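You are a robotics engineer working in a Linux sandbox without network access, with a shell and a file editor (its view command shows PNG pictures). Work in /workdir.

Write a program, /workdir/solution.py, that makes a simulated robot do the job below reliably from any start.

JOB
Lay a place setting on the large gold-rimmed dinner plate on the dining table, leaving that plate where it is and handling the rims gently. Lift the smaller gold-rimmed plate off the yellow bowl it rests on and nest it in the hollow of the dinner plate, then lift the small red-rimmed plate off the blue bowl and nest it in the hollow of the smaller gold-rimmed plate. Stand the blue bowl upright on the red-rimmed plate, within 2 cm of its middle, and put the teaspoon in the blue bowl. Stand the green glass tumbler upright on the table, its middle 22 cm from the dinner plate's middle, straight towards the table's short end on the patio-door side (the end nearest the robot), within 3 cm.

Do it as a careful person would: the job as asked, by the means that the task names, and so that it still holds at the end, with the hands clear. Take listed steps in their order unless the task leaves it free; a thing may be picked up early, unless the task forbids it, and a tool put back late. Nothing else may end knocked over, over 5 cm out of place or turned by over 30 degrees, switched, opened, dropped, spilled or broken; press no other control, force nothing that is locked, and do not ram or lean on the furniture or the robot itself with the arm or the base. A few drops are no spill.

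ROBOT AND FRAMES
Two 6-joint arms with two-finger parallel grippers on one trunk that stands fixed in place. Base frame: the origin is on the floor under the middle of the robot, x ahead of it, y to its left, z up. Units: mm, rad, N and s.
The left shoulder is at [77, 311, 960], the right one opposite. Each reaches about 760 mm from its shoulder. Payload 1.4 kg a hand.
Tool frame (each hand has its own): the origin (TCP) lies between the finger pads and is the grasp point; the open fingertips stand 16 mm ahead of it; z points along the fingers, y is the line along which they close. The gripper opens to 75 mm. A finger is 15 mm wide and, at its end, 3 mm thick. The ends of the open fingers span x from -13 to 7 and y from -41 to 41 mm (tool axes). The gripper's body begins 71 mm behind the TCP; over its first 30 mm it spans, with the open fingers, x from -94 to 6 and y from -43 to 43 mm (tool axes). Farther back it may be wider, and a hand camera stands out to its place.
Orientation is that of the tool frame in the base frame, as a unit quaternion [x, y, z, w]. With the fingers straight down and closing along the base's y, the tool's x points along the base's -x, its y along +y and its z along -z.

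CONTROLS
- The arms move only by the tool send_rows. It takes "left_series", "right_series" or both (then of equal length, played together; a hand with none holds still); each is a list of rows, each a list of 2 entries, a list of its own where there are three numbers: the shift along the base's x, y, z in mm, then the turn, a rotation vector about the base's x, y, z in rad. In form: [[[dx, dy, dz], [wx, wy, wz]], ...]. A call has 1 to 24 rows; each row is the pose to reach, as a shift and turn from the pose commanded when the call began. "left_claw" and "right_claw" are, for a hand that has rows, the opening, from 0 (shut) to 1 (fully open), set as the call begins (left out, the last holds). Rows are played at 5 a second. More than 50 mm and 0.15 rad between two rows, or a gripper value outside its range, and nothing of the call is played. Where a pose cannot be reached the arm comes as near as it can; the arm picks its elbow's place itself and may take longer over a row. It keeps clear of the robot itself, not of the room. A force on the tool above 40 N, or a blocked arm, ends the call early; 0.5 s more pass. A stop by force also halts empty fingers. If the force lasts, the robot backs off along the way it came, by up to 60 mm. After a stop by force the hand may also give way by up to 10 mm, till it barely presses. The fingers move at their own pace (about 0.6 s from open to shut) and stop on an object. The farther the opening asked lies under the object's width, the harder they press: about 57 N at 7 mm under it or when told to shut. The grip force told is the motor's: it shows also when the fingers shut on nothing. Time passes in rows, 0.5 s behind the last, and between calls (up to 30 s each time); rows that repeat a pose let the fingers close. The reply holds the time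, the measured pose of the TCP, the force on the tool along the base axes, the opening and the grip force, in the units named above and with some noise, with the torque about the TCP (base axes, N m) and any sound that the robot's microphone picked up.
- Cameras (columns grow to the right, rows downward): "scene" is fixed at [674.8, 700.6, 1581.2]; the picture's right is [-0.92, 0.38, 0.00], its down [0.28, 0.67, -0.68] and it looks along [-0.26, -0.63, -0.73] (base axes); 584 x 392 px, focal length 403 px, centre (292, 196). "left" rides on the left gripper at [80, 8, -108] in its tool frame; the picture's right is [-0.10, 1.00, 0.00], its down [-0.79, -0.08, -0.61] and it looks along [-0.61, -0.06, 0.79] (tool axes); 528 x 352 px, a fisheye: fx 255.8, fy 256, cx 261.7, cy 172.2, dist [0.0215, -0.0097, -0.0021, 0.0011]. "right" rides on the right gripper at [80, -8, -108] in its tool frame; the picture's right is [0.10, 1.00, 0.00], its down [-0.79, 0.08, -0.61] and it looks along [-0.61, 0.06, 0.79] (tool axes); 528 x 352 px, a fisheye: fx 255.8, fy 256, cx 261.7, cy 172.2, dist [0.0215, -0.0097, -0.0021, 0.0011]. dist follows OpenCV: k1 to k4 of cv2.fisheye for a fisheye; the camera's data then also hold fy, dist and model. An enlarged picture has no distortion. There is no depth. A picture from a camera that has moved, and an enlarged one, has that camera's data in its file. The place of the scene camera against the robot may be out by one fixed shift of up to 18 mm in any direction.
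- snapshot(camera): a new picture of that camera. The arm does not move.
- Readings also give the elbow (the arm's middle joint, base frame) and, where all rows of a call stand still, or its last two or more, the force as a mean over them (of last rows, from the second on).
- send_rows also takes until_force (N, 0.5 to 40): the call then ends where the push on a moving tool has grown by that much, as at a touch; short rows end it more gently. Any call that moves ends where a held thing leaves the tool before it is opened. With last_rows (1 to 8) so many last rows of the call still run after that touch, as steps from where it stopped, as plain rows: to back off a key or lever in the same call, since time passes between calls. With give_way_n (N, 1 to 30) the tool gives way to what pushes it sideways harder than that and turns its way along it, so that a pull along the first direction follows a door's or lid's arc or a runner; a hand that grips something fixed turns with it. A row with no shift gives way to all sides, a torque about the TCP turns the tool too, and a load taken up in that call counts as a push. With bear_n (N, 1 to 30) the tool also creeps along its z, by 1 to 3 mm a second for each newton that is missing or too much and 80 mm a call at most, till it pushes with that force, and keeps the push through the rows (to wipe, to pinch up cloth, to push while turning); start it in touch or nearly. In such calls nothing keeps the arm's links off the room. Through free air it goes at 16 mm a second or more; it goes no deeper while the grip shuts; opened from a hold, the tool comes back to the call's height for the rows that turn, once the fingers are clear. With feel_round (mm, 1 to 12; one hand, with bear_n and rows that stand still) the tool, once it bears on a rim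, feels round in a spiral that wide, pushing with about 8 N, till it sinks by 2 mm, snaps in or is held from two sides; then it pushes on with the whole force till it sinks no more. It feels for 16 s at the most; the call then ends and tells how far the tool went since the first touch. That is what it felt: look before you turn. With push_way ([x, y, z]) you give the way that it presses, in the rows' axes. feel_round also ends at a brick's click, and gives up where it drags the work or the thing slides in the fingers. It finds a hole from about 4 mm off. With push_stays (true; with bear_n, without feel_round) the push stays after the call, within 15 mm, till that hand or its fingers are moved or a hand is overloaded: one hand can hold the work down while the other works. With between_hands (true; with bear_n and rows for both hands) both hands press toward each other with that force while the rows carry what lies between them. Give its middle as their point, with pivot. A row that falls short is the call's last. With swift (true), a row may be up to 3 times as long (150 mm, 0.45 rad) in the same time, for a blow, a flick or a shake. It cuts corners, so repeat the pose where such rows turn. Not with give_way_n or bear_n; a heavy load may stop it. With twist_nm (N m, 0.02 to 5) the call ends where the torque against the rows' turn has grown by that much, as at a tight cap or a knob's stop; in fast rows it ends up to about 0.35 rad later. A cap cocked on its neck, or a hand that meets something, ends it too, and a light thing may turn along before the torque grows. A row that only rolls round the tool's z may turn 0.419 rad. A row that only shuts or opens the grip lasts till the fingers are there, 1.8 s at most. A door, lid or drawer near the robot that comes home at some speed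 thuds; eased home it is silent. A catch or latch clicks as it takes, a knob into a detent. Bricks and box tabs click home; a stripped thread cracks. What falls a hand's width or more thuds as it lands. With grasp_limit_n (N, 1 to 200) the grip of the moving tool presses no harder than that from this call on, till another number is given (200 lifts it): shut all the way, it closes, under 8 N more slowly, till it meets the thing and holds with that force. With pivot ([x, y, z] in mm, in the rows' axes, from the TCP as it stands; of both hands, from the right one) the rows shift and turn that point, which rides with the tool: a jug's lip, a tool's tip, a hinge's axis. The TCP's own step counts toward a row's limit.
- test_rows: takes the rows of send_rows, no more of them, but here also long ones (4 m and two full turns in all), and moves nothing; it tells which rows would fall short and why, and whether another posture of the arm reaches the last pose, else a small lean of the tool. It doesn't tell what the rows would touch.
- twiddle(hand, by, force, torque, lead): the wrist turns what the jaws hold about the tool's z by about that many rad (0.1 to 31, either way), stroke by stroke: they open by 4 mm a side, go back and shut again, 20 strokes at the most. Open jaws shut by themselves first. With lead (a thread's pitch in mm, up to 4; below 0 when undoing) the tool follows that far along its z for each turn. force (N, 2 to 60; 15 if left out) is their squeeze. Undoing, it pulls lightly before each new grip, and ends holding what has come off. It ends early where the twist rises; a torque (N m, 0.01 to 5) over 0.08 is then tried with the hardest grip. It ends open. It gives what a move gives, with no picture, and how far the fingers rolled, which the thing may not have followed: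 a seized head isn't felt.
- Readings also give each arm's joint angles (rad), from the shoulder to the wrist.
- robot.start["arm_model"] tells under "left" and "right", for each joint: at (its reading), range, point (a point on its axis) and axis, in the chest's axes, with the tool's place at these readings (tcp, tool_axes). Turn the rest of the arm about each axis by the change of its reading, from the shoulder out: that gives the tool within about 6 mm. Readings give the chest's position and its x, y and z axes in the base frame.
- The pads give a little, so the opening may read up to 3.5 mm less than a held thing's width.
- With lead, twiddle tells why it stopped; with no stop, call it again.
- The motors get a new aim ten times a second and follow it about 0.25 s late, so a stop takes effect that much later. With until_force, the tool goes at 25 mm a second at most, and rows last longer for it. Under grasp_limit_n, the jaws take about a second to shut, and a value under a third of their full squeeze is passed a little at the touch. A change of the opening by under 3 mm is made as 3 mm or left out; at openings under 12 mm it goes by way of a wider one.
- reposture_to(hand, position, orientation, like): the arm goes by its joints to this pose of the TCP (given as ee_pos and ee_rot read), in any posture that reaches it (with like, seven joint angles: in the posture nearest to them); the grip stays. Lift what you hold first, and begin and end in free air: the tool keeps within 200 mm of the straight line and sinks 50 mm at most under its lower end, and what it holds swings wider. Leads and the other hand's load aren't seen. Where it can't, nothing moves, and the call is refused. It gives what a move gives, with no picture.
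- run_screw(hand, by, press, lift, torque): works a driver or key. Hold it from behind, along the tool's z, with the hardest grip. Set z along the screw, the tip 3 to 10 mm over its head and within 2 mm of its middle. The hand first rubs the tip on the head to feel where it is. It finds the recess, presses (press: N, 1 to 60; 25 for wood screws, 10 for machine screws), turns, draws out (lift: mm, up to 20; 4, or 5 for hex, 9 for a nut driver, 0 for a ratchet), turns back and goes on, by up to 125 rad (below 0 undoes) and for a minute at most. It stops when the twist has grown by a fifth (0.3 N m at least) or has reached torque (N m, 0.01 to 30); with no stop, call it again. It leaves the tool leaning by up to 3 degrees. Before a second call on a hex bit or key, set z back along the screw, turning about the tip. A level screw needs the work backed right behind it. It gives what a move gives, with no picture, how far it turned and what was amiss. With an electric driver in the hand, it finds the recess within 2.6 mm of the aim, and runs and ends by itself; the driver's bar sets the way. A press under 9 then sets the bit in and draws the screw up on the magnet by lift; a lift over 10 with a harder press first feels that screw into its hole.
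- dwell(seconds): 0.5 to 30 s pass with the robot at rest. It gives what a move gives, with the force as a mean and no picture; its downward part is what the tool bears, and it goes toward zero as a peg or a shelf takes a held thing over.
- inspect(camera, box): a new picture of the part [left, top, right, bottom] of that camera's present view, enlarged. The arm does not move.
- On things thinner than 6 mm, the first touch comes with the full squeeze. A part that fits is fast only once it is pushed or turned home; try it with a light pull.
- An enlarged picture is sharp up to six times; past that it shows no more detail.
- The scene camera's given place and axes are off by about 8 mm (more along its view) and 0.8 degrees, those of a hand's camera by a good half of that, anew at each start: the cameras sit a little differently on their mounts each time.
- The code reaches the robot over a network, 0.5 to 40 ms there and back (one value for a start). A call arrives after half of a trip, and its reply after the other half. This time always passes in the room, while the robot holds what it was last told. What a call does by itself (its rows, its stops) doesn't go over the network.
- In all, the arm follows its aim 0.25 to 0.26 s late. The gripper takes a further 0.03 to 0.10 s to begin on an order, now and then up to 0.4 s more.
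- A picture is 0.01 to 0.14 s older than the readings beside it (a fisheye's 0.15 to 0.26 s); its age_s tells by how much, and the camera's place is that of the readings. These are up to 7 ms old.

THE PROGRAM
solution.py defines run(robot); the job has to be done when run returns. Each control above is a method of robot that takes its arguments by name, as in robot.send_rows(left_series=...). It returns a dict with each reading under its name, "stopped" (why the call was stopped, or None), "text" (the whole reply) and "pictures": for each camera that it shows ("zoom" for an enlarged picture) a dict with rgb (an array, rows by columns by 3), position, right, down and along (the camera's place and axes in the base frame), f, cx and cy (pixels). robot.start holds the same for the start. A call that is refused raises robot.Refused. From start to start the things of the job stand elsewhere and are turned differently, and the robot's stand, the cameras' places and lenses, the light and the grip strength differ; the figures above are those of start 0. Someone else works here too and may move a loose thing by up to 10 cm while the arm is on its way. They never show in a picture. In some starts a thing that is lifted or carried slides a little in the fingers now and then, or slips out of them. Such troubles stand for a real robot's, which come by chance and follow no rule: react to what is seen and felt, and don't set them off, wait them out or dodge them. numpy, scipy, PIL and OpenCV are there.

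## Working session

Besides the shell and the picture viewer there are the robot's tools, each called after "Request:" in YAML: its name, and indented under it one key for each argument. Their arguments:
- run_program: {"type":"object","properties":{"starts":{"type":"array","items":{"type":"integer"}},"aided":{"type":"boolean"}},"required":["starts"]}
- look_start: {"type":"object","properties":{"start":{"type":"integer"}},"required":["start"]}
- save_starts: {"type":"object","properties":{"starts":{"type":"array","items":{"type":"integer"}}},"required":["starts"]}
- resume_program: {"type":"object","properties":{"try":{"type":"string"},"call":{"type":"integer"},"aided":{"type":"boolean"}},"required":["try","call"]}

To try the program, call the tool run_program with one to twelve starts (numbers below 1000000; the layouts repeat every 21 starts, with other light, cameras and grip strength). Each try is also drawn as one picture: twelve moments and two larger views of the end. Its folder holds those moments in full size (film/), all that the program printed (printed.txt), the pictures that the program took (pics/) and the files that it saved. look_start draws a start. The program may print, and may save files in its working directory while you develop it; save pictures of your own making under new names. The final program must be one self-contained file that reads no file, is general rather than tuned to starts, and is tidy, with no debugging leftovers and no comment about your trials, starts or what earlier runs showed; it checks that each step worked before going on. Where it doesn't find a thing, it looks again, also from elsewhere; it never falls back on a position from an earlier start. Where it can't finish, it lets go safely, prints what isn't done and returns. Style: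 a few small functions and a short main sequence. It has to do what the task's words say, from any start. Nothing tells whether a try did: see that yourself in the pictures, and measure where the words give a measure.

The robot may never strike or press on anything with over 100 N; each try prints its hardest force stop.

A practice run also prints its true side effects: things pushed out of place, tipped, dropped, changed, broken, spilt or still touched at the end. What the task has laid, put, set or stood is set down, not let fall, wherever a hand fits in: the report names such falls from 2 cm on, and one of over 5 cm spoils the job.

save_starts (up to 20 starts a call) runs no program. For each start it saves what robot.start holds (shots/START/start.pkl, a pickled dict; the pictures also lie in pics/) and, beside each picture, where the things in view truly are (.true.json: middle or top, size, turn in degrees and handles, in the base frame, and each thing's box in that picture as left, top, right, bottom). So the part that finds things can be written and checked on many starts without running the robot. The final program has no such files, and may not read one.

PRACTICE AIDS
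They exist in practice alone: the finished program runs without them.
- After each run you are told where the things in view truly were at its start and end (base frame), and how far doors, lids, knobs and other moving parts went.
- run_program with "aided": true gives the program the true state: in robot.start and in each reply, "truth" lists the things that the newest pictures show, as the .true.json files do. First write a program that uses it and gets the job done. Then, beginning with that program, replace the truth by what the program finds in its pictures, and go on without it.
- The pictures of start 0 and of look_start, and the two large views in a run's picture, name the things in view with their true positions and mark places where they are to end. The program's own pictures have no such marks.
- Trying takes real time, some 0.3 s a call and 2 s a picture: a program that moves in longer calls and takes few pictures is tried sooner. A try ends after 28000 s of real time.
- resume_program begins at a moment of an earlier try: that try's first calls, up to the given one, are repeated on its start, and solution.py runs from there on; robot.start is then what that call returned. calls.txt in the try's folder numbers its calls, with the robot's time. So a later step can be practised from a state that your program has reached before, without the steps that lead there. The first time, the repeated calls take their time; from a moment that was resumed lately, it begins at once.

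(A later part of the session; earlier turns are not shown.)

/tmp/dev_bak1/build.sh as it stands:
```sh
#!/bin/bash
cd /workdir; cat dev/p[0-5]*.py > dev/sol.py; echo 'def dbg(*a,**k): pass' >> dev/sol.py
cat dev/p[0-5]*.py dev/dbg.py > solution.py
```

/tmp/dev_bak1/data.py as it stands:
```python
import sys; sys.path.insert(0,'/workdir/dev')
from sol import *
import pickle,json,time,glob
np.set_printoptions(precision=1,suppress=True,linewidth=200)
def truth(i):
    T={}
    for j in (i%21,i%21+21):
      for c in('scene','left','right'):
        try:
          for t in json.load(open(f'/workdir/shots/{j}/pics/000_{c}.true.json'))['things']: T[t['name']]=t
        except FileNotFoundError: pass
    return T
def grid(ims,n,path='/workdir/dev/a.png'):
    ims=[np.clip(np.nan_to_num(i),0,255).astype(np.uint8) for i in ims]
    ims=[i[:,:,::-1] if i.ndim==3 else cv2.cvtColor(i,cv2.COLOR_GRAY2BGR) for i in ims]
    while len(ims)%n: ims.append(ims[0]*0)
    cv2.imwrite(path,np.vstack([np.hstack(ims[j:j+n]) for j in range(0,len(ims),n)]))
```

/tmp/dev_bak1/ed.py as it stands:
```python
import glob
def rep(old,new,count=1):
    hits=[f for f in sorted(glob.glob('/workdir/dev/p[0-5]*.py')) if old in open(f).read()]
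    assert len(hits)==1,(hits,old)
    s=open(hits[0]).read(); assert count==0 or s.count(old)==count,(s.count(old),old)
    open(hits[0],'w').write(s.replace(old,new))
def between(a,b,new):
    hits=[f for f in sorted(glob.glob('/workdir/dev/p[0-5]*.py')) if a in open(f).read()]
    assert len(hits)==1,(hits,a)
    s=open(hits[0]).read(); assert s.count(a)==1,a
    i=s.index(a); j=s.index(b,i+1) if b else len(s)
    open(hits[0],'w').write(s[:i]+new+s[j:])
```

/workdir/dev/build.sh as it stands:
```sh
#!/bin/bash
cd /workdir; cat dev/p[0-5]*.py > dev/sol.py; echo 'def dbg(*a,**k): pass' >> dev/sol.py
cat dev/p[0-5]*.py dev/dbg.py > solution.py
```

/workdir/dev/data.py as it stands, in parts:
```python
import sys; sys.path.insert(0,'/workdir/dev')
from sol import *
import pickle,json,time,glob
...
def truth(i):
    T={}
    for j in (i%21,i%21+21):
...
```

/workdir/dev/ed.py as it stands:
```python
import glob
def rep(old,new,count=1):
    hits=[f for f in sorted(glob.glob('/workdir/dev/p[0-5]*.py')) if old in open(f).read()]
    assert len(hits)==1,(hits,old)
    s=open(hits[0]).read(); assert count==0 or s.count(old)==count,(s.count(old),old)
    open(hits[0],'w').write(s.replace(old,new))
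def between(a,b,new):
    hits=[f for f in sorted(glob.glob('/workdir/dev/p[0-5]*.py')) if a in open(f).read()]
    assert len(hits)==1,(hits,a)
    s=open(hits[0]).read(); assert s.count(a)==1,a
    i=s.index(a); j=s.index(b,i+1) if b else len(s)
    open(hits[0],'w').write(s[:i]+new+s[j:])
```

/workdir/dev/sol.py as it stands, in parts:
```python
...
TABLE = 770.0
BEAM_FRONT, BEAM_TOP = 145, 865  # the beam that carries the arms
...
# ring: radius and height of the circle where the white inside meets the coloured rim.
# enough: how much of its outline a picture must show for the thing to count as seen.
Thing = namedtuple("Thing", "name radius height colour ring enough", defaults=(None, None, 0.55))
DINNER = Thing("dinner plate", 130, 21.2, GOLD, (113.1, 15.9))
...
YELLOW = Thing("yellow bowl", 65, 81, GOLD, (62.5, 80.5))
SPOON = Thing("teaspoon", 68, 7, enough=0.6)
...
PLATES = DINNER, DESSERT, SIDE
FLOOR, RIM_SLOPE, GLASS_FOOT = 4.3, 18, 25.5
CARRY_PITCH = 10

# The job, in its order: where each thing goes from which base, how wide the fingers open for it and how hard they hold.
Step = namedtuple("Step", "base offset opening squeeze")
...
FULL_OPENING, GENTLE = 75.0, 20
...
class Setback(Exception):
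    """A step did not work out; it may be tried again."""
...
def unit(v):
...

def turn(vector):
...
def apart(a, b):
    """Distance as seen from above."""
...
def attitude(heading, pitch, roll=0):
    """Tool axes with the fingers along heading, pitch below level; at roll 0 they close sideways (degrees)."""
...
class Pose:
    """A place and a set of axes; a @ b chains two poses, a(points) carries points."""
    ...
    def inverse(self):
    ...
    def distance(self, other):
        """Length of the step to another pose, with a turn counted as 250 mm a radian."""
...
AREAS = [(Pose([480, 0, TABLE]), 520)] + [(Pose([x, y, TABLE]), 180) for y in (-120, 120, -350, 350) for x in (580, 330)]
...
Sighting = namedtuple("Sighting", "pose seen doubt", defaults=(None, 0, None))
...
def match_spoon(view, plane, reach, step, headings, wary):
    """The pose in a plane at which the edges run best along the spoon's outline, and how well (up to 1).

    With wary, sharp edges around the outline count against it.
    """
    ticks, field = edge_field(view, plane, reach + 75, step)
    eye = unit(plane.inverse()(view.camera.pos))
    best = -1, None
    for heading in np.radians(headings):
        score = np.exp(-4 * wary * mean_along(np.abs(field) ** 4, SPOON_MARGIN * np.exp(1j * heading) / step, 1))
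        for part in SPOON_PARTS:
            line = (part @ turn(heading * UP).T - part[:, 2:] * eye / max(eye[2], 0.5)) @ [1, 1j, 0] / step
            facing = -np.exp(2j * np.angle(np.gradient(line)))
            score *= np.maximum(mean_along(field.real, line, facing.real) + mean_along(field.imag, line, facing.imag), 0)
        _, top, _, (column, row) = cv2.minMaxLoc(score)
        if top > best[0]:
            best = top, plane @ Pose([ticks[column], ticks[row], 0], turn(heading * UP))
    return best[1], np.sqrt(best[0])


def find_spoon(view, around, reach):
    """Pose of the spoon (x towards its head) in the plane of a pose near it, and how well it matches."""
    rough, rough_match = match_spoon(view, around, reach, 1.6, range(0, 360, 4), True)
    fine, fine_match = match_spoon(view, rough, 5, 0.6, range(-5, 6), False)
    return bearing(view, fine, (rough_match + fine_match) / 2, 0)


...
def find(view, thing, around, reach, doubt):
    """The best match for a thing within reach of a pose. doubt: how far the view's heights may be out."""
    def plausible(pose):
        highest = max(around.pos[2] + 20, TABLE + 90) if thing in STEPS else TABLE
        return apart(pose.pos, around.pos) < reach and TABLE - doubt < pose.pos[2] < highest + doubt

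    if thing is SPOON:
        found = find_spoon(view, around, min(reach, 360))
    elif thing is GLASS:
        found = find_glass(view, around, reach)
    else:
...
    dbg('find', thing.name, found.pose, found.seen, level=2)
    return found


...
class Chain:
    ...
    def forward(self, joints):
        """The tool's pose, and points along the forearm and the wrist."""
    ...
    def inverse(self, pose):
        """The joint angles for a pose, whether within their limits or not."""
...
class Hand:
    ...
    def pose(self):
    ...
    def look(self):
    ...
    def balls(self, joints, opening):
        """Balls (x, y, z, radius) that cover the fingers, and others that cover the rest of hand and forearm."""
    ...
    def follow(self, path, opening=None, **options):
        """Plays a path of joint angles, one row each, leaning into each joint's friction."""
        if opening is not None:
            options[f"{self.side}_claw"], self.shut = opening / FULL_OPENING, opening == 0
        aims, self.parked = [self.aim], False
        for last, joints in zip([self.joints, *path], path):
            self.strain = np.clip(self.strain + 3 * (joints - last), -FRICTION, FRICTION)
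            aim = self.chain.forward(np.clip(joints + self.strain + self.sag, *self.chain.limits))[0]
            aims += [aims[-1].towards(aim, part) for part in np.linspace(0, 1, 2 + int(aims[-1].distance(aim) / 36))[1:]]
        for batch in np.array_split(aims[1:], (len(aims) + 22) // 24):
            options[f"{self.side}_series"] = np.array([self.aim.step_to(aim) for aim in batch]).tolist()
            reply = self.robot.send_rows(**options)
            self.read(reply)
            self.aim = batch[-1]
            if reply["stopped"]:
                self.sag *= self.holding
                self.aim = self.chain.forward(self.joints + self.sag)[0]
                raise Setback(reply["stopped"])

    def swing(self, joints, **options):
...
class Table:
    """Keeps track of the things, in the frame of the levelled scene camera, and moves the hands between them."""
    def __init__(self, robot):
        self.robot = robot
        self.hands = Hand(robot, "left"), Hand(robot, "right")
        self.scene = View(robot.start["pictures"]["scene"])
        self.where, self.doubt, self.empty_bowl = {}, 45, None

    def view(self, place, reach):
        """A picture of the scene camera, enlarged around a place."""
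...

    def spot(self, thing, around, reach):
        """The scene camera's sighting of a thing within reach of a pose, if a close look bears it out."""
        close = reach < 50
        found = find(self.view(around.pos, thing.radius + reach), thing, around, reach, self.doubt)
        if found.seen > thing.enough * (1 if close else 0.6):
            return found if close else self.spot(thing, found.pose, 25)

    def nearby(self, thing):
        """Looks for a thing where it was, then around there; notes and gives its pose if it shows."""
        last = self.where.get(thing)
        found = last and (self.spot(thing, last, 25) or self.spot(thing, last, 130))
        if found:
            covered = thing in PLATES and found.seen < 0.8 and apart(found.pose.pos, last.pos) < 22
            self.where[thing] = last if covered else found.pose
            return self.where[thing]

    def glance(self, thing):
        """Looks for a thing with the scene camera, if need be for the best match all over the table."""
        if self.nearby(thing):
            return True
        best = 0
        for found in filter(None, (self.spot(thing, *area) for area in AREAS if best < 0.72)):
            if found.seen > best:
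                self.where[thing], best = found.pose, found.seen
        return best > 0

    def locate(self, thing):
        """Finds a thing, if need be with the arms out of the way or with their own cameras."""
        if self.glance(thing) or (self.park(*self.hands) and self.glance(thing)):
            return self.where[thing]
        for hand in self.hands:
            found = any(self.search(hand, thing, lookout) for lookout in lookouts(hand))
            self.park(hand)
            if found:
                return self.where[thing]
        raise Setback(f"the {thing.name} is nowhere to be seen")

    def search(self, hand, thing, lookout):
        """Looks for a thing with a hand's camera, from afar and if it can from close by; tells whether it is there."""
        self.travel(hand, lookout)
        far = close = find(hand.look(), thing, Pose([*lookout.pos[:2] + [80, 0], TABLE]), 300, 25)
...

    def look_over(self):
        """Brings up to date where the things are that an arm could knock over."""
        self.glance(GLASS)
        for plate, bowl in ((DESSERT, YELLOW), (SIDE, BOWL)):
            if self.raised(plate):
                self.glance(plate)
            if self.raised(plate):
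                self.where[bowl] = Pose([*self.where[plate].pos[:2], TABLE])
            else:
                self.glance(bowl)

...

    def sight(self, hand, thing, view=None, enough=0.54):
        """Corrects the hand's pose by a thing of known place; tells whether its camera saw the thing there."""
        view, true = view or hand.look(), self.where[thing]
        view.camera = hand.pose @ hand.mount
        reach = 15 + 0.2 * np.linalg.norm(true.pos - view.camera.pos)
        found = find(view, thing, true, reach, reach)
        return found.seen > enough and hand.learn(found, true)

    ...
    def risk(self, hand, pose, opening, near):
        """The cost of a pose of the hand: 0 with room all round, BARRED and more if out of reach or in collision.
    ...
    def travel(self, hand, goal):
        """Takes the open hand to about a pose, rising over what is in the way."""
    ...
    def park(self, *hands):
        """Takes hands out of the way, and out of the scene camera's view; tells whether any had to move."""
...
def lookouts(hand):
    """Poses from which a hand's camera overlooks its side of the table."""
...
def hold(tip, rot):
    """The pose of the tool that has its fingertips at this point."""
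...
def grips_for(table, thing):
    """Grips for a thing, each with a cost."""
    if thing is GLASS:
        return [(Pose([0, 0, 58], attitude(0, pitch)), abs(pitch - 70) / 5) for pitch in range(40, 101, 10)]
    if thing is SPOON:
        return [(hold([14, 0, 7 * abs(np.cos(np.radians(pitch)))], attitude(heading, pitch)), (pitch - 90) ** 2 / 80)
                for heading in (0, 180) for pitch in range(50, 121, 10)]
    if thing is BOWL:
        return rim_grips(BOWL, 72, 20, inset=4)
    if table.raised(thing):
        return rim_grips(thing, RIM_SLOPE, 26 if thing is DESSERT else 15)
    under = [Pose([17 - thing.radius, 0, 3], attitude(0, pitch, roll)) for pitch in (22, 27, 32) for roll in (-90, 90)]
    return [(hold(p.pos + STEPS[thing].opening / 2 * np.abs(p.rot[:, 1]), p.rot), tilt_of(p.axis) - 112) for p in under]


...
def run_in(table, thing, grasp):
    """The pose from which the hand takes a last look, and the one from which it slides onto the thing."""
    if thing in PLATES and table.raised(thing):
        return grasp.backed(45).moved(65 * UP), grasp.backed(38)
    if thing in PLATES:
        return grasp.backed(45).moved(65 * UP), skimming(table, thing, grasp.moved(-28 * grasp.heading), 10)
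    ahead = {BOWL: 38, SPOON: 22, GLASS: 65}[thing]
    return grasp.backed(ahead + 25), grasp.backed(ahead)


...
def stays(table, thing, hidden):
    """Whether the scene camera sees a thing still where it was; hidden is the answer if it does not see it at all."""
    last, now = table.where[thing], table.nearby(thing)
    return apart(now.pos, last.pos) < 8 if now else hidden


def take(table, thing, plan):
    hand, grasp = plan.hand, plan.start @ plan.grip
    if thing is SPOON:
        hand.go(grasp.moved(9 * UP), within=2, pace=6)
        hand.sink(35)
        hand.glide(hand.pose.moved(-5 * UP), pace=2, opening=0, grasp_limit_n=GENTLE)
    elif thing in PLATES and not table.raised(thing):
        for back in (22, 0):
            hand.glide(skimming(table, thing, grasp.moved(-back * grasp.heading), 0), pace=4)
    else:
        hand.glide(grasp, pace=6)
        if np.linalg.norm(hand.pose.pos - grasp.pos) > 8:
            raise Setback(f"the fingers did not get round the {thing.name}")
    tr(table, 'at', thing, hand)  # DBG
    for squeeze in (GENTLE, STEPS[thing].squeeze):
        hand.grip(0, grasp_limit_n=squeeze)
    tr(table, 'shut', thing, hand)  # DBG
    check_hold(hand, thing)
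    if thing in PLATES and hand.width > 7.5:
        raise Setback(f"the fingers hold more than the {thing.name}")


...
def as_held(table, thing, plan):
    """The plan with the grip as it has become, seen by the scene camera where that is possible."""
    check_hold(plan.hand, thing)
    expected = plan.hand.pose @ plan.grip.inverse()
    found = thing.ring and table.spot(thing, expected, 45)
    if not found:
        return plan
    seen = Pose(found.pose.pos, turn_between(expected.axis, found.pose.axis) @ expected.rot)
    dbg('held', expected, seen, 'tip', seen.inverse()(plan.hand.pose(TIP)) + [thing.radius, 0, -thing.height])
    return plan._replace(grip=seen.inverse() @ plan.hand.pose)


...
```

```bash
cd /workdir/dev; cat > t32.py <<'E'
from data import *
import re
class Fake:
    start=pickle.load(open(f'/workdir/shots/0/start.pkl','rb'))
hand=Table(Fake).hands[0]
for y,h,p,r,xs,t in pickle.load(open(glob.glob('../runs/024*/probe.pkl')[0],'rb')):
    if y!=311: continue
    m=re.search(r'\(row (\d+): the arm would meet.*?short by (\S+) mm',t)
    x=xs[int(m[1])-1]+float(m[2]); rot=turn(np.radians(r)*attitude(h,0)[:,2])@attitude(h,p)
    f,b=hand.balls(hand.chain.inverse(Pose([x,y,786],rot)),28)
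    g=np.maximum(b[:,0]-BEAM_FRONT,b[:,2]-BEAM_TOP)-b[:,3]
    print(h,p,r,x,g.min().round(),g.argmin(),b[g.argmin()]); 
print(t)
E
python3 t32.py
```

```text
-90 80 0 204.0 11.0 0 [166.  239.7 876.8  10. ]
-90 80 20 236.0 14.0 0 [169.2 239.7 858.3  10. ]
-45 80 0 204.0 -1.0 15 [134.7 391.6 886.1  22. ]
0 70 0 291.0 2.0 15 [169.2 319.  866.2  22. ]
45 80 0 204.0 -1.0 15 [123.4 241.7 886.1  22. ]
80 90 0 206.0 14.0 8 [168.9 319.6 863.   10. ]
left hand would fall short: row 7, 8, 9, 10, 11, 12, 13, 14, 15, 16, 17, 18, 19, 20, 21, 22 (row 7: the arm would meet the robot's body; short by 8.0 mm and 0.0 rad; no clear posture reaches the last pose from here)
```

```bash
cd /workdir/dev; python3 - <<'E'
from ed import *
between('''    def spot(self, thing, around, reach):''','''    def look_over(self):''','''    def spot(self, thing, around, reach):
        """The scene camera's best match for a thing within reach of a pose, judged by a close look."""
        found = find(self.view(around.pos, thing.radius + reach), thing, around, reach, self.doubt)
        return self.spot(thing, found.pose, 25) if reach > 50 and found.seen > 0.55 * thing.enough else found

    def note(self, thing, found):
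        """Takes a good enough sighting as the thing's pose. A covered plate keeps the pose it was clearly seen in."""
        if found.seen < thing.enough:
            return False
        last = self.where.get(thing)
        if not (last and thing in PLATES and found.seen < 0.8 and apart(found.pose.pos, last.pos) < 22):
            self.where[thing] = found.pose
        return True

    def nearby(self, thing):
        """Looks for a thing where it was, then around there; tells whether it shows."""
        return thing in self.where and any(self.note(thing, self.spot(thing, self.where[thing], r)) for r in (25, 130))

    def glance(self, thing):
        """Looks for a thing with the scene camera, if need be all over the table; tells whether it shows."""
        return self.nearby(thing) or any(self.note(thing, self.spot(thing, *area)) for area in AREAS)

    def locate(self, thing):
        """Finds a thing, if need be with the arms out of the way or with their own cameras."""
        if not (self.glance(thing) or (self.park(*self.hands) and self.glance(thing))):
            found = any(self.bears_out(thing, hint) for hint in self.hints(thing))
            self.park(*self.hands)
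            if not found:
                raise Setback(f"the {thing.name} is nowhere to be seen")
        return self.where[thing]

    def hints(self, thing):
        """Poses in which a thing shows faintly: to the scene camera, then to the hands' cameras from their lookouts."""
        yield from (found.pose for found in (self.spot(thing, *area) for area in AREAS) if found.seen > 0.82 * thing.enough)
        for hand in self.hands:
            for lookout in lookouts(hand):
                found = find(self.look_from(hand, lookout), thing, Pose([*lookout.pos[:2] + [80, 0], TABLE]), 300, 25)
                if found.seen > 0.62 * thing.enough:
                    yield found.pose

    def bears_out(self, thing, hint):
        """Takes a close look at a hint with the nearer hand's camera; notes the thing if it is there."""
        hand = self.hands[int(hint.pos[1] < 0)]
        over = [Pose(hint.pos + [-back, 0, 140 + thing.height], attitude(0, 94 - back / 5)) for back in (30, 100, 170)]
        over = next((pose for pose in over if self.risk(hand, pose, FULL_OPENING, []) < 30), None)
        found = find(self.look_from(hand, over), thing, hint, 30, 25) if over else Sighting()
        if found.seen > CLEAR:
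            self.where[thing] = found.pose
        return found.seen > CLEAR

    def look_from(self, hand, pose):
        self.park(*set(self.hands) - {hand})
        self.travel(hand, pose)
        return hand.look()

''')
rep('view=None, enough=0.54)','view=None, enough=CLEAR)')
rep('''# enough: how much of its outline a picture must show for the thing to count as seen.
''','''# enough: how much of its outline the scene camera must see for the thing to count as found.
''')
rep('''CARRY_PITCH = 10
''','''CARRY_PITCH = 10
CLEAR = 0.53  # how much of an outline a hand's camera must see where the thing is expected
''')
rep('enough=0.6)','enough=0.68)')
rep('''    found = thing.ring and table.spot(thing, expected, 45)
    if not found:
''','''    found = table.spot(thing, expected, 45) if thing.ring else Sighting()
    if found.seen < thing.enough:
''')
rep('''    last, now = table.where[thing], table.nearby(thing)
    return apart(now.pos, last.pos) < 8 if now else hidden
''','''    last = table.where[thing]
    return apart(table.where[thing].pos, last.pos) < 8 if table.nearby(thing) else hidden
''')
rep('''        _, top, _, (column, row) = cv2.minMaxLoc(score)
''','''        _, top, _, (column, row) = cv2.minMaxLoc(score * near * near[:, None])
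''')
rep('''    eye = unit(plane.inverse()(view.camera.pos))
''','''    eye, near = unit(plane.inverse()(view.camera.pos)), np.abs(ticks) < reach
''')
rep('''    rough, rough_match = match_spoon(view, around, reach, 1.6, range(0, 360, 4), True)
''','''    headings = range(0, 360, 4) if reach > 100 else range(-16, 17, 4)
    rough, rough_match = match_spoon(view, around, reach, 1.6, headings, True)
''')
rep('find_spoon(view, around, min(reach, 360))','find_spoon(view, around, min(reach, 400))')
# rows that fall short
rep('''            if reply["stopped"]:
                self.sag *= self.holding
                self.aim = self.chain.forward(self.joints + self.sag)[0]
                raise Setback(reply["stopped"])
''','''            if reply["stopped"] or "out of reach" in reply["text"]:
                self.sag *= self.holding
                self.aim = self.chain.forward(self.joints + self.sag)[0]
                if reply["stopped"]:
                    raise Setback(reply["stopped"])
                return
''')
rep('''        return [(hold([14, 0, 7 * abs(np.cos(np.radians(pitch)))], attitude(heading, pitch)), (pitch - 90) ** 2 / 80)
                for heading in (0, 180) for pitch in range(50, 121, 10)]
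''','''        return [(hold([14, 0, abs(pitch - 90) / 9], turn(np.radians([lean, 0, 0])) @ attitude(heading, pitch)),
                 (pitch - 90) ** 2 / 80 + 1.5 * abs(lean))
                for heading in (0, 180) for pitch in range(50, 121, 10) for lean in (0, -14, 14)]
''')
rep('''            if thing in PLATES:
                cost += np.interp(headroom''','''            cost += 60 * sum(poses[0].distance(missed) < 30 for missed in table.missed)
            if thing in PLATES:
                cost += np.interp(headroom''')
rep('''        self.where, self.doubt, self.empty_bowl = {}, 45, None
''','''        self.where, self.doubt, self.empty_bowl = {}, 45, None
        self.missed = []  # poses of the tool in which it did not get hold of a thing
''')
rep('''            take(table, thing, plan)
            in_the_air = True
''','''            table.missed.append(plan.start @ plan.grip)
            take(table, thing, plan)
            table.missed.pop()
            in_the_air = True
''')
E
bash build.sh; cat t22.py | head -40; ls -la spoon*.pkl
```

```text
from data import *
N={DINNER:'gold rimmed dinner plate',DESSERT:'gold rimmed dessert plate',SIDE:'holiday side plate',BOWL:'blue cereal bowl',YELLOW:'yellow latte bowl'}
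def one(run):
    cv2.setNumThreads(1)
    log=pickle.load(open(run+'/log.pkl','rb')); T={}; cam=None; out=[]; rng=np.random.default_rng(0)
    T.update(truth(int(run.split('start')[1])))
    for i,(n,k,r) in enumerate(log):
        T.update({t['name']:t for t in r.get('truth') or []})
        if k.get('camera')!='scene': continue
        p=list(r['pictures'].values())[0]
        if cam is None:
            if n!='inspect': continue
            v=View(p); d=find_dish(v,DINNER,lambda q:abs(q.pos[2]-770)<45)
            if d.seen>.8: cam=Pose([*T[N[DINNER]]['centre'][:2],770],turn_between(d.pose.axis,UP))@Pose(-d.pose.pos)@v.camera
            continue
        if rng.random()>14/len([1 for l in log if l[1].get('camera')=='scene']): continue
        v=View(p,cam); z=v.focal[0]/log[0][2]['pictures']['scene']['f']
        for th,nm in N.items():
            s=find_dish(v,th,lambda q:apart(q.pos,MIDDLE.pos)<520 and 755<q.pos[2]<(915 if th in STEPS else 785))
            c=np.array(T[nm]['centre']); px=v.pixels(c+circle(th.radius,0,8)); inview=(px>0).all() and (px<v.rgb.shape[1::-1]).all()
            err=np.linalg.norm(s.pose(UP*th.height/2)-c) if s.pose else 999
            out.append((run[5:],i,th.name,z,inview,err,s.seen))
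    return out
if __name__=='__main__':
    import multiprocessing as mp
    with mp.Pool() as P: R=sum(P.map(one,sorted(glob.glob(sys.argv[1]))),[])
    b=[0,.2,.33,.4,.45,.5,.55,.6,.7,.8,.9,1.01]; print(b)
    for th in N:
      for zn,zz in(('wide',lambda z:z<2.2),('close',lambda z:z>=2.2)):
        S=[r for r in R if r[2]==th.name and zz(r[3])]
        print('%8s %5s'%(th.name[:8],zn),'right',np.histogram([r[6] for r in S if r[5]<12+13*(r[3]<2.2)],b)[0],'wrong',np.histogram([r[6] for r in S if r[5]>=12+13*(r[3]<2.2)],b)[0],'missed',sum(r[4] and r[5]>=12+13*(r[3]<2.2) for r in S))
    for r in R:
        if r[5]>=12+13*(r[3]<2.2) and r[6]>.5 and r[3]>1.5: print(r[0],r[1],r[2],'%.1f %d %.0f %.2f'%r[3:])
-rw-r--r-- 1 agent agent 100681741 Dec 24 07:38 spoon.pkl
-rw-r--r-- 1 agent agent    103990 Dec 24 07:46 spoon_c.pkl
```

```bash
cd /workdir && ls dev bak && cat dev/build.sh && wc -l dev/p*.py && cat dev/p0_head.py dev/p1_geom.py
```

```text
bak:
v014
v016
v020
v022

dev:
a.png
arm.py
b.png
build.sh
d.sh
data.py
dbg.py
drop.py
drops.py
ed.py
g1.py
g2.py
glass.pkl
held.py
hid.py
hv.pkl
kin.py
lag.py
lag2.py
logwrap.py
ov.py
ov0.png
ov1.png
ov2.png
p0_head.py
p1_geom.py
p2_vision.py
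p3_hand.py
p4_table.py
p5_task.py
repick.py
replay.py
res.py
s1.py
s2.py
s3.py
s4.py
s5.py
s6.py
show.py
sinks.py
sinks2.py
sol.py
sol_old.py
sp.sh
spoon.pkl
spoon_c.pkl
t1.pkl
t1.py
t10.py
t11.py
t12.py
t13.py
t14.py
t15.py
t2.py
t20.py
t21.py
t22.py
t23.py
t3.py
t30.py
t31.py
t32.py
t4.py
t5.py
t6.py
t7.pkl
t7.py
t8.py
t9.py
trace.py
va.py
vis.py
x1.py
#!/bin/bash
cd /workdir; cat dev/p[0-5]*.py > dev/sol.py; echo 'def dbg(*a,**k): pass' >> dev/sol.py
cat dev/p[0-5]*.py dev/dbg.py > solution.py
   72 dev/p0_head.py
   92 dev/p1_geom.py
  298 dev/p2_vision.py
  189 dev/p3_hand.py
  204 dev/p4_table.py
  356 dev/p5_task.py
 1211 total
"""Lays a place setting: two plates, the bowl and the teaspoon on the dinner plate, the tumbler beside it.

Lengths are in mm. A thing's pose is the middle of its foot, with z up through it.
"""
import itertools
from collections import namedtuple
from contextlib import suppress

import cv2
import numpy as np
from scipy.optimize import least_squares
from scipy.spatial.transform import Rotation

UP = np.array([0.0, 0.0, 1.0])
TABLE = 770.0
BEAM_FRONT, BEAM_TOP = 145, 865  # the beam that carries the arms
BARRED = 1000  # the cost of a pose that must not be used

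GOLD, RED, BLUE, GREEN = (0.5, 0.5, -1), (1, -0.8, -0.2), (-0.7, -0.3, 1), (-0.7, 1, -0.3)
RIMS = GOLD, RED, BLUE

# ring: radius and height of the circle where the white inside meets the coloured rim.
# enough: how much of its outline the scene camera must see for the thing to count as found.
Thing = namedtuple("Thing", "name radius height colour ring enough", defaults=(None, None, 0.55))
DINNER = Thing("dinner plate", 130, 21.2, GOLD, (113.1, 15.9))
DESSERT = Thing("smaller gold-rimmed plate", 100, 16.6, GOLD, (87, 12.5))
SIDE = Thing("red-rimmed plate", 85, 15.3, RED, (73.95, 11.5))
BOWL = Thing("blue bowl", 72, 63.5, BLUE, (69.25, 63))
YELLOW = Thing("yellow bowl", 65, 81, GOLD, (62.5, 80.5))
SPOON = Thing("teaspoon", 68, 7, enough=0.68)
GLASS = Thing("green tumbler", 30, 85, enough=0.45)
PLATTER = Thing("pewter dish", 265, 79)
PLATES = DINNER, DESSERT, SIDE
FLOOR, RIM_SLOPE, GLASS_FOOT = 4.3, 18, 25.5
CARRY_PITCH = 10
CLEAR = 0.53  # how much of an outline a hand's camera must see where the thing is expected

# The job, in its order: where each thing goes from which base, how wide the fingers open for it and how hard they hold.
Step = namedtuple("Step", "base offset opening squeeze")
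STEPS = {DESSERT: Step(DINNER, FLOOR * UP, 20, 55),
         SIDE: Step(DESSERT, FLOOR * UP, 18, 55),
         BOWL: Step(SIDE, FLOOR * UP, 36, 35),
         SPOON: Step(BOWL, FLOOR * UP, 28, 35),
         GLASS: Step(DINNER, np.array([0, -220, 0]), 75, 25)}

# Outlines of the spoon's handle and head; x runs from its middle towards the head.
_ALONG, _ROUND = np.linspace(28, -67.5, 96), np.linspace(-2.9, 2.9, 100)
_HALF_WIDTH = np.interp(_ALONG, [-67.5, -59, -35, 8], [0, 6.3, 5.8, 2.8])
SPOON_PARTS = (np.c_[np.r_[_ALONG, _ALONG[::-1]], np.r_[_HALF_WIDTH, -_HALF_WIDTH[::-1]], np.full(192, 2)],
               np.c_[48 + 19.5 * np.cos(_ROUND), 13 * np.sin(_ROUND), np.full(100, 6.5)])
SPOON_MARGIN = 88 * np.cos(1.08 * _ROUND) + 1j * (28 + 8 * np.cos(_ROUND)) * np.sin(1.08 * _ROUND)

# Outline of one open finger in tool axes, as straight pieces.
FINGER = np.array([[[6.2, 40.2, 13.9], [6.6, 44.1, -9.1]], [[6.7, 45.3, -14.2], [8.7, 59.1, -53]],
                   [[-48.1, 39.4, -35.6], [-16.7, 37.6, 1.9]], [[5.1, 38.6, 16], [5.5, 39.4, 16]]])
# Cuts through a finger, from its tip back: z, thickness and least x.
FINGER_CUTS = (13, 3.5, -8), (1, 6, -17), (-11, 8, -25), (-23, 12, -37), (-35, 17, -48), (-47, 21, -68), (-58, 25, -88)
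TIP = np.array([-1.0, 0.0, 16.0])
FULL_OPENING, GENTLE = 75.0, 20

# For each joint: how far its aim must lead it against friction and, at most, a load; how far its reading may be off.
FRICTION = np.radians([0.2, 0.55, 0.42, 0.33, 0.32, 0.3])
MOST_SAG = np.radians([0.5, 2, 3, 8, 8, 3])
PLAY = np.radians([1, 0.8, 0.8, 3.5, 3.5, 3.5])
STICKING = 10  # how far friction alone can keep the hand behind its aim
FIRST_DOUBT = np.diag([30, 30, 12, *PLAY]) ** 2


class Setback(Exception):
    """A step did not work out; it may be tried again."""


# ---------------------------------------------------------------- geometry

def unit(v):
    v = np.asarray(v, float)
    return v / np.maximum(np.linalg.norm(v, axis=-1, keepdims=True), 1e-12)


def turn(vector):
    return cv2.Rodrigues(np.asarray(vector, float))[0]


def turn_vector(matrix):
    return cv2.Rodrigues(np.ascontiguousarray(matrix))[0].ravel()


def turn_between(a, b):
    axis = np.cross(a, b)
    return turn(unit(axis) * np.arctan2(np.linalg.norm(axis), np.dot(a, b)))


def tilt_of(axis):
    return np.degrees(np.arccos(np.clip(axis[2], -1, 1)))


def apart(a, b):
    """Distance as seen from above."""
    return np.hypot(a[0] - b[0], a[1] - b[1])


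def in_reach(places):
    """Whether places lie on the stretch of table that the arms can work on."""
    return (np.abs(places[..., 0] - 440) < 280) & (np.abs(places[..., 1]) < 500)


def circle(radius, height, count):
    a = np.linspace(0, 2 * np.pi, count, endpoint=False)
    return np.column_stack([radius * np.cos(a), radius * np.sin(a), np.full(count, height)])


def attitude(heading, pitch, roll=0):
    """Tool axes with the fingers along heading, pitch below level; at roll 0 they close sideways (degrees)."""
    heading, pitch, roll = np.radians([heading, pitch, roll])
    return turn(heading * UP) @ turn([0, np.pi / 2 + pitch, 0]) @ turn(roll * UP)


class Pose:
    """A place and a set of axes; a @ b chains two poses, a(points) carries points."""

    def __init__(self, pos=(0, 0, 0), rot=np.eye(3)):
        self.pos, self.rot = np.array(pos, float), np.array(rot, float)

    def __matmul__(self, other):
        return Pose(self(other.pos), self.rot @ other.rot)

    def __call__(self, points):
        return np.asarray(points) @ self.rot.T + self.pos

    @property
    def axis(self):
        return self.rot[:, 2]

    @property
    def heading(self):
        return unit(self.axis * [1, 1, 0])

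    def inverse(self):
        return Pose(-self.pos @ self.rot, self.rot.T)

    def moved(self, shift=(0, 0, 0), vector=(0, 0, 0)):
        return Pose(self.pos + shift, turn(vector) @ self.rot)

    def step_to(self, other):
        return other.pos - self.pos, turn_vector(other.rot @ self.rot.T)

    def distance(self, other):
        """Length of the step to another pose, with a turn counted as 250 mm a radian."""
        return max(np.linalg.norm(self.step_to(other), axis=1) * [1, 250])

    def backed(self, distance):
        return self.moved(-distance * self.axis)

    def turned_about(self, point, vector):
        return Pose(point + turn(vector) @ (self.pos - point), turn(vector) @ self.rot)

    def towards(self, other, part):
        shift, vector = self.step_to(other)
        return self.moved(part * shift, part * vector)


AREAS = [(Pose([480, 0, TABLE]), 520)] + [(Pose([x, y, TABLE]), 180) for y in (-120, 120, -350, 350) for x in (580, 330)]
```

```bash
cd /workdir && cat dev/p2_vision.py
```

```text
# ---------------------------------------------------------------- seeing

# seen: how much of the outline the picture bears out (0 to 1). doubt: covariance of the shift and the lean.
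Sighting = namedtuple("Sighting", "pose seen doubt", defaults=(None, 0, None))


class View:
    """A picture with the pose (x right, y down, z ahead) and the lens of its camera."""

    def __init__(self, picture, camera=None):
        self.rgb = picture["rgb"].astype(np.float32)
        axes = Rotation.from_matrix([picture["right"], picture["down"], picture["along"]])
        self.camera = camera or Pose(picture["position"], axes.as_matrix().T)
        self.focal = np.array([picture["f"], picture.get("fy", picture["f"])])
        self.middle = np.array([picture["cx"], picture["cy"]]) - 0.5
        self.angles = np.linspace(0, 1.5, 1500)
        if picture.get("model") == "fisheye":
            self.radii = self.angles * np.polyval([*picture["dist"][::-1], 1], self.angles ** 2)
        else:
            self.radii = np.tan(self.angles)

    def pixels(self, points):
        v = self.camera.inverse()(points)
        angle = np.arctan2(np.linalg.norm(v[..., :2], axis=-1), v[..., 2])
        return unit(v[..., :2]) * np.interp(angle, self.angles, self.radii)[..., None] * self.focal + self.middle

    def rays(self, pixels):
        v = (pixels - self.middle) / self.focal
        angle = np.interp(np.linalg.norm(v, axis=-1), self.radii, self.angles)[..., None]
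        return np.concatenate([unit(v) * np.sin(angle), np.cos(angle)], -1) @ self.camera.rot.T

    def tone(self, colour):
        return self.rgb @ np.float32(colour)

    def tint(self, colour):
        """How much of the colour each pixel has, whatever its brightness."""
        return self.tone(colour) / (self.rgb.max(2) + 20)


def sample(image, pixels):
    flat = pixels.reshape(-1, pixels.shape[-2], 2).astype(np.float32)
    values = cv2.remap(image, flat, None, cv2.INTER_LINEAR, borderMode=cv2.BORDER_CONSTANT, borderValue=[np.nan] * 3)
    return values.reshape(pixels.shape[:-1] + image.shape[2:])


def across(spots):
    """Unit normals of a line of pixels."""
    return unit(np.gradient(spots, axis=-2) @ [[0, 1], [-1, 0]])


def edges(image, spots, normals, reach):
    """Where along each normal the image rises most steeply, and by how much."""
    steps = np.arange(-reach - 2, reach + 2.1, 0.5)
    line = sample(image, spots[:, None] + steps[:, None] * normals[:, None])
    rise = np.nan_to_num(line[:, 6:] - line[:, :-6] + line[:, 4:-2] - line[:, 2:-4])
    best = rise[:, 1:-1].argmax(1) + 1
    before, peak, after = (rise[np.arange(len(spots)), best + k] for k in (-1, 0, 1))
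    offset = steps[best + 3] + 0.25 * np.clip((after - before) / np.maximum(2 * peak - before - after, 1e-6), -1, 1)
    return spots + offset[:, None] * normals, peak * (peak >= before) * (peak >= after)


def fit_outline(outline, x, spread, found, normals, good, slack):
    """The parameters x, of about this spread around 0, that lay outline(x) on the good found edge points."""
    def misfit(x):
        off = ((outline(x) - found) * normals).sum(1)[good] / slack
        return np.r_[np.sign(off) * np.sqrt(np.log1p(off ** 2)), x / spread]
    fit = least_squares(misfit, x, x_scale=spread, max_nfev=15)
    return fit.x, np.sum(np.abs(fit.fun[:-len(x)]) < 1.2) / len(found), np.linalg.inv(fit.jac.T @ fit.jac)


def changed(pose, x):
    """The pose shifted by x[:3] and leant by x[3:]."""
    return pose.moved(x[:3], [x[3], x[4], 0])


def circle_on_rays(rays, radius):
    """Centre (from the camera) and normal of the most level circle of this radius that the rays touch."""
    frame = turn_between(UP, unit(rays.mean(0)))
    v = rays @ frame
    (x, y), sizes, angle = cv2.fitEllipseDirect(np.float32(1000 * v[:, :2] / np.maximum(v[:, 2:], 0.1)))
    a, b = np.fmax(sizes, 1)
    to_unit = np.diag([2 / a, 2 / b, 1]) @ turn(-np.radians(angle) * UP) @ [[1000, 0, -x], [0, 1000, -y], [0, 0, 1]]
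    (l3, l2, l1), e = np.linalg.eigh(np.nan_to_num(to_unit.T @ np.diag([1, 1, -1]) @ to_unit))
    ahead = frame @ e[:, 0] * np.sign(e[2, 0]) * np.sqrt((l2 - l3) / (l1 - l3 + 1e-9))
    aside = frame @ e[:, 2] * np.sqrt((l1 - l2) / (l1 - l3 + 1e-9))
    aside *= -np.sign(aside[2])
    return radius / np.sqrt(max(-l1 * l3, 1e-9)) * (l3 * aside + l1 * ahead), -(aside + ahead)


def circle_guesses(view, tint, radius, height):
    """Poses of a round thing whose circle at this height runs along some edge of the picture."""
    smooth = np.clip(128 + 200 * cv2.GaussianBlur(tint, (0, 0), 1), 0, 255).astype(np.uint8)
    for chain in cv2.findContours(cv2.Canny(smooth, 20, 45, L2gradient=True), cv2.RETR_LIST, cv2.CHAIN_APPROX_NONE)[0]:
        rays, length = view.rays(chain[:, 0]), len(chain)
        while length > 70:
            for first in range(0, len(rays) - length + 1, length // 2):
                centre, normal = circle_on_rays(rays[first:first + length], radius)
                if normal[2] > 0.6:
                    yield Pose(view.camera.pos + centre - height * normal, turn_between(UP, normal))
            length //= 2


def find_dish(view, dish, around, plausible):
    """Finds a plate or bowl by the edge between its white inside and its coloured rim."""
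    tint, tone = view.tint(dish.colour), view.tone(dish.colour)
    ring, rim = circle(*dish.ring, 120), circle(max(dish.ring[0] + 2, 0.97 * dish.radius), dish.height, 120)

    def support(pose):
        spots = view.pixels(pose(ring[::3]))
        return np.clip(edges(tint, spots, across(spots), 2)[1], 0, 0.3).mean()

    def refine(pose):
        def outline(x):
            return view.pixels(changed(pose, x)(ring))
        x = np.zeros(5)
        for reach in (8, 4, 2, 2):
            spots = outline(x)
            normals = across(spots)
            found, peak = edges(tint, spots, normals, reach)
            rim_shows = ((view.pixels(changed(pose, x)(rim)) - spots) * normals).sum(1) > (1.2 if dish in PLATES else 0.3)
            ratio = sample(view.rgb, found + normals) / (sample(view.rgb, found - 2 * normals) + 1)
            coloured = (ratio.mean(1) < 1.05) & ((ratio @ unit(RIMS).T).argmax(1) == RIMS.index(dish.colour))
            good = rim_shows & coloured & (peak > max(0.25 if dish in PLATES else 0.08, 0.3 * np.percentile(peak, 85)))
            found = edges(tone, found, normals, 1)[0] - 0.15 * normals
            x, seen, doubt = fit_outline(outline, x, [100, 100, 100, 1, 1], found, normals, good, reach / 4)
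        return Sighting(changed(pose, x), seen, doubt)

    guesses = sorted(filter(plausible, circle_guesses(view, tint, *dish.ring)), key=support)[-5:]
    fits = [fit for fit in map(refine, guesses + [around]) if plausible(fit.pose)]
    return max(fits, key=lambda fit: fit.seen - 0.2 * np.linalg.norm(fit.pose.axis - around.axis), default=Sighting())


def bearing(view, pose, seen, height):
    """A sighting that tells only in which direction from the camera a thing's middle lies."""
    ray = np.r_[unit(pose(height * UP) - view.camera.pos), 0, 0]
    return Sighting(pose, seen, 30 ** 2 * np.outer(ray, ray) + np.diag([0.1, 0.1, 0.1, 1, 1]))


def silhouette(view, pose, corners, count):
    """Points of a convex body, in its own axes, that are evenly spread along its silhouette."""
    spots = view.pixels(pose(corners))
    hull = cv2.convexHull(np.float32(spots), returnPoints=False).ravel()
    hull = np.r_[hull, hull[0]]
    run = np.r_[0, np.cumsum(np.linalg.norm(np.diff(spots[hull], axis=0), axis=1))]
    return np.column_stack([np.interp(np.linspace(0, run[-1], count), run, c) for c in corners[hull].T])


def find_glass(view, around, reach):
    """Pose of the tumbler near a pose, from its green silhouette, and the part of that silhouette seen."""
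    places = around(np.mgrid[-reach:reach + 1:7, -reach:reach + 1:7, 0:1].reshape(3, -1).T)
    aside = unit(np.cross(places - view.camera.pos, around.axis))
    ahead = np.cross(around.axis, aside)
    tint = cv2.GaussianBlur(view.tint(GREEN), (0, 0), 0.7)
    green = np.clip((tint - np.median(tint) - 0.02) / 0.1, 0, 1)

    def greenness(offsets):
        points = np.stack([places + a * aside + b * ahead + c * around.axis for a, b, c in offsets], 1)
        return np.nan_to_num(sample(green, view.pixels(points))).mean(1)

    def guess(heights):
        inside = greenness(itertools.product((-18, 0, 18), (-10, 10), heights))
        outside = greenness([*itertools.product((-40, 40), [0], heights), (0, 45, 90), (0, -40, heights[0] - 15)])
        return Pose(places[((inside - outside) * in_reach(places)).argmax()], around.rot)

    def refine(pose):
        def outline(x):
            return view.pixels(changed(pose, x)(points))
        x, scale = np.zeros(5), view.focal[0] / np.linalg.norm(pose.pos - view.camera.pos)
        for slack in scale * np.array([8, 5, 3, 3]):
            points = silhouette(view, changed(pose, x), corners, 80)
            normals = across(outline(x))
            found, peak = edges(green, outline(x), normals, np.clip(round(slack), 2, 30))
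            x, seen, _ = fit_outline(outline, x, [50, 50, 2, 0.001, 0.001], found, normals, peak > 0.25, max(0.8, slack / 3))
        return bearing(view, changed(pose, x), seen, GLASS.height / 2)

    corners = np.vstack([circle(GLASS_FOOT, 3, 40), circle(GLASS.radius, GLASS.height, 40)])
    by_body, by_mouth = guess([15, 45, 80]), guess([85])  # from steeply above only the mouth looks green
    return max(map(refine, (by_body, by_mouth)), key=lambda fit: fit.seen)


def edge_field(view, plane, reach, step):
    """Edge directions (doubled angles, as complex numbers of length up to 1) on a square of a plane."""
    ticks = np.arange(-reach, reach + step, step)
    places = plane(np.dstack([*np.meshgrid(ticks, ticks), np.zeros((len(ticks),) * 2)]))
    spots = view.pixels(places)
    light = np.log(cv2.GaussianBlur(view.rgb, (0, 0), 0.7) + 10)
    field = 0
    for mix in ((0.33, 0.33, 0.33), (-1, -1, 2)):
        down, right = np.gradient(cv2.GaussianBlur(sample(light @ np.float32(mix), spots), (0, 0), 0.7), step)
        field = field + np.nan_to_num(right + 1j * down) ** 2
    return ticks, in_reach(places) * field / (np.abs(field) + 0.012 ** 2)


def mean_along(field, line, weights):
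    """For every cell of a field, the weighted mean along a line (cells as complex numbers) laid around it."""
    half = int(np.abs(line).max()) + 1
    kernel = np.zeros((2 * half + 1,) * 2, np.float32)
    np.add.at(kernel, tuple(np.rint([line.imag, line.real]).astype(int) + half), weights / len(line))
    return cv2.filter2D(np.float32(field), -1, kernel, borderType=cv2.BORDER_CONSTANT)


def match_spoon(view, plane, reach, step, headings, wary):
    """The pose in a plane at which the edges run best along the spoon's outline, and how well (up to 1).

    With wary, sharp edges around the outline count against it.
    """
    ticks, field = edge_field(view, plane, reach + 75, step)
    eye, near = unit(plane.inverse()(view.camera.pos)), np.abs(ticks) < reach
    best = -1, None
    for heading in np.radians(headings):
        score = np.exp(-4 * wary * mean_along(np.abs(field) ** 4, SPOON_MARGIN * np.exp(1j * heading) / step, 1))
        for part in SPOON_PARTS:
            line = (part @ turn(heading * UP).T - part[:, 2:] * eye / max(eye[2], 0.5)) @ [1, 1j, 0] / step
            facing = -np.exp(2j * np.angle(np.gradient(line)))
            score *= np.maximum(mean_along(field.real, line, facing.real) + mean_along(field.imag, line, facing.imag), 0)
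        _, top, _, (column, row) = cv2.minMaxLoc(score * near * near[:, None])
        if top > best[0]:
            best = top, plane @ Pose([ticks[column], ticks[row], 0], turn(heading * UP))
    return best[1], np.sqrt(best[0])


def find_spoon(view, around, reach):
    """Pose of the spoon (x towards its head) in the plane of a pose near it, and how well it matches."""
    headings = range(0, 360, 4) if reach > 100 else range(-16, 17, 4)
    rough, rough_match = match_spoon(view, around, reach, 1.6, headings, True)
    fine, fine_match = match_spoon(view, rough, 5, 0.6, range(-5, 6), False)
    return bearing(view, fine, (rough_match + fine_match) / 2, 0)


def find_platter(views):
    """Pose of the big dark dish, from the step in brightness along its rim."""
    places = np.mgrid[300:760:10, 500:950:10, TABLE:TABLE + 1].reshape(3, -1).T
    score = 0
    for view in views:
        inside, outside = (sample(view.rgb.mean(2), view.pixels(places[:, None] + circle(radius, PLATTER.height, 60)))
                           for radius in (PLATTER.radius - 15, PLATTER.radius + 15))
        score += np.nansum(np.clip(outside - inside, -30, 80), axis=1)
    return Pose(places[score.argmax()])


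def bowl_mouth(view, bowl):
    """What shows through the bowl's mouth: log brightness on a grid of millimetres, 0 at the median and outside."""
    mouth = np.mgrid[-64:65, -64:65, BOWL.height:BOWL.height + 1].T[0]
    light = np.log(sample(cv2.GaussianBlur(view.rgb.mean(2), (0, 0), 1), view.pixels(bowl(mouth))) + 10)
    return np.nan_to_num(light - np.nanmedian(light)) * (np.hypot(mouth[..., 0], mouth[..., 1]) < 64)


def changed_area(before, after):
    """How many cells have become clearly brighter or darker than they and their neighbours were."""
    after = after - np.median(after - before)
    return np.sum((after > cv2.dilate(before, None) + 0.1) | (after < cv2.erode(before, None) - 0.1))


def find(view, thing, around, reach, doubt):
    """The best match for a thing within reach of a pose. doubt: how far the view's heights may be out."""
    def plausible(pose):
        highest = max(around.pos[2] + 20, TABLE + 90) if thing in STEPS else TABLE
        return apart(pose.pos, around.pos) < reach and TABLE - doubt < pose.pos[2] < highest + doubt

    if thing is SPOON:
        found = find_spoon(view, around, min(reach, 400))
    elif thing is GLASS:
        found = find_glass(view, around, reach)
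    else:
        found = find_dish(view, thing, around, plausible)
    dbg('find', thing.name, found.pose, found.seen, level=2)
    return found


def find_mount(view, grey):
    """The hand camera's true pose in tool axes, from the outline of the open fingers."""
    points = np.linspace(FINGER[:, 0], FINGER[:, 1], 8, axis=1)
    points = np.concatenate([points[:, ::-1], points * [1, -1, 1]])

    def mount(x):
        return view.camera @ Pose(x[:3], turn(x[3:]))

    def pieces(x):
        return view.pixels((view.camera @ mount(x).inverse())(points))

    def outline(x):
        return pieces(x).reshape(-1, 2)

    def best_shift(depth):
        spots = outline(np.r_[0, 0, depth, 0, 0, 0]) + shifts[:, None]
        contrast = np.nan_to_num(sample(grey, spots + 2 * normals) - sample(grey, spots - 2 * normals))
        score = np.clip(contrast, -20, 40).mean(1)
        return score.max(), np.r_[-0.5 * shifts[score.argmax()], depth, 0, 0, 0]

    shifts = np.mgrid[-24:25, -24:25].reshape(2, -1).T
    normals = across(pieces(np.zeros(6))).reshape(-1, 2)
    x = max(map(best_shift, range(-36, 37, 3)), key=lambda b: b[0])[1]
    for reach in (4, 3, 2, 2):
        found, peak = edges(grey, outline(x), normals, reach)
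        x, seen, _ = fit_outline(outline, x, [6, 6, 20, 0.003, 0.003, 0.01], found, normals, peak > 25, reach / 4)
    return mount(x), seen
```

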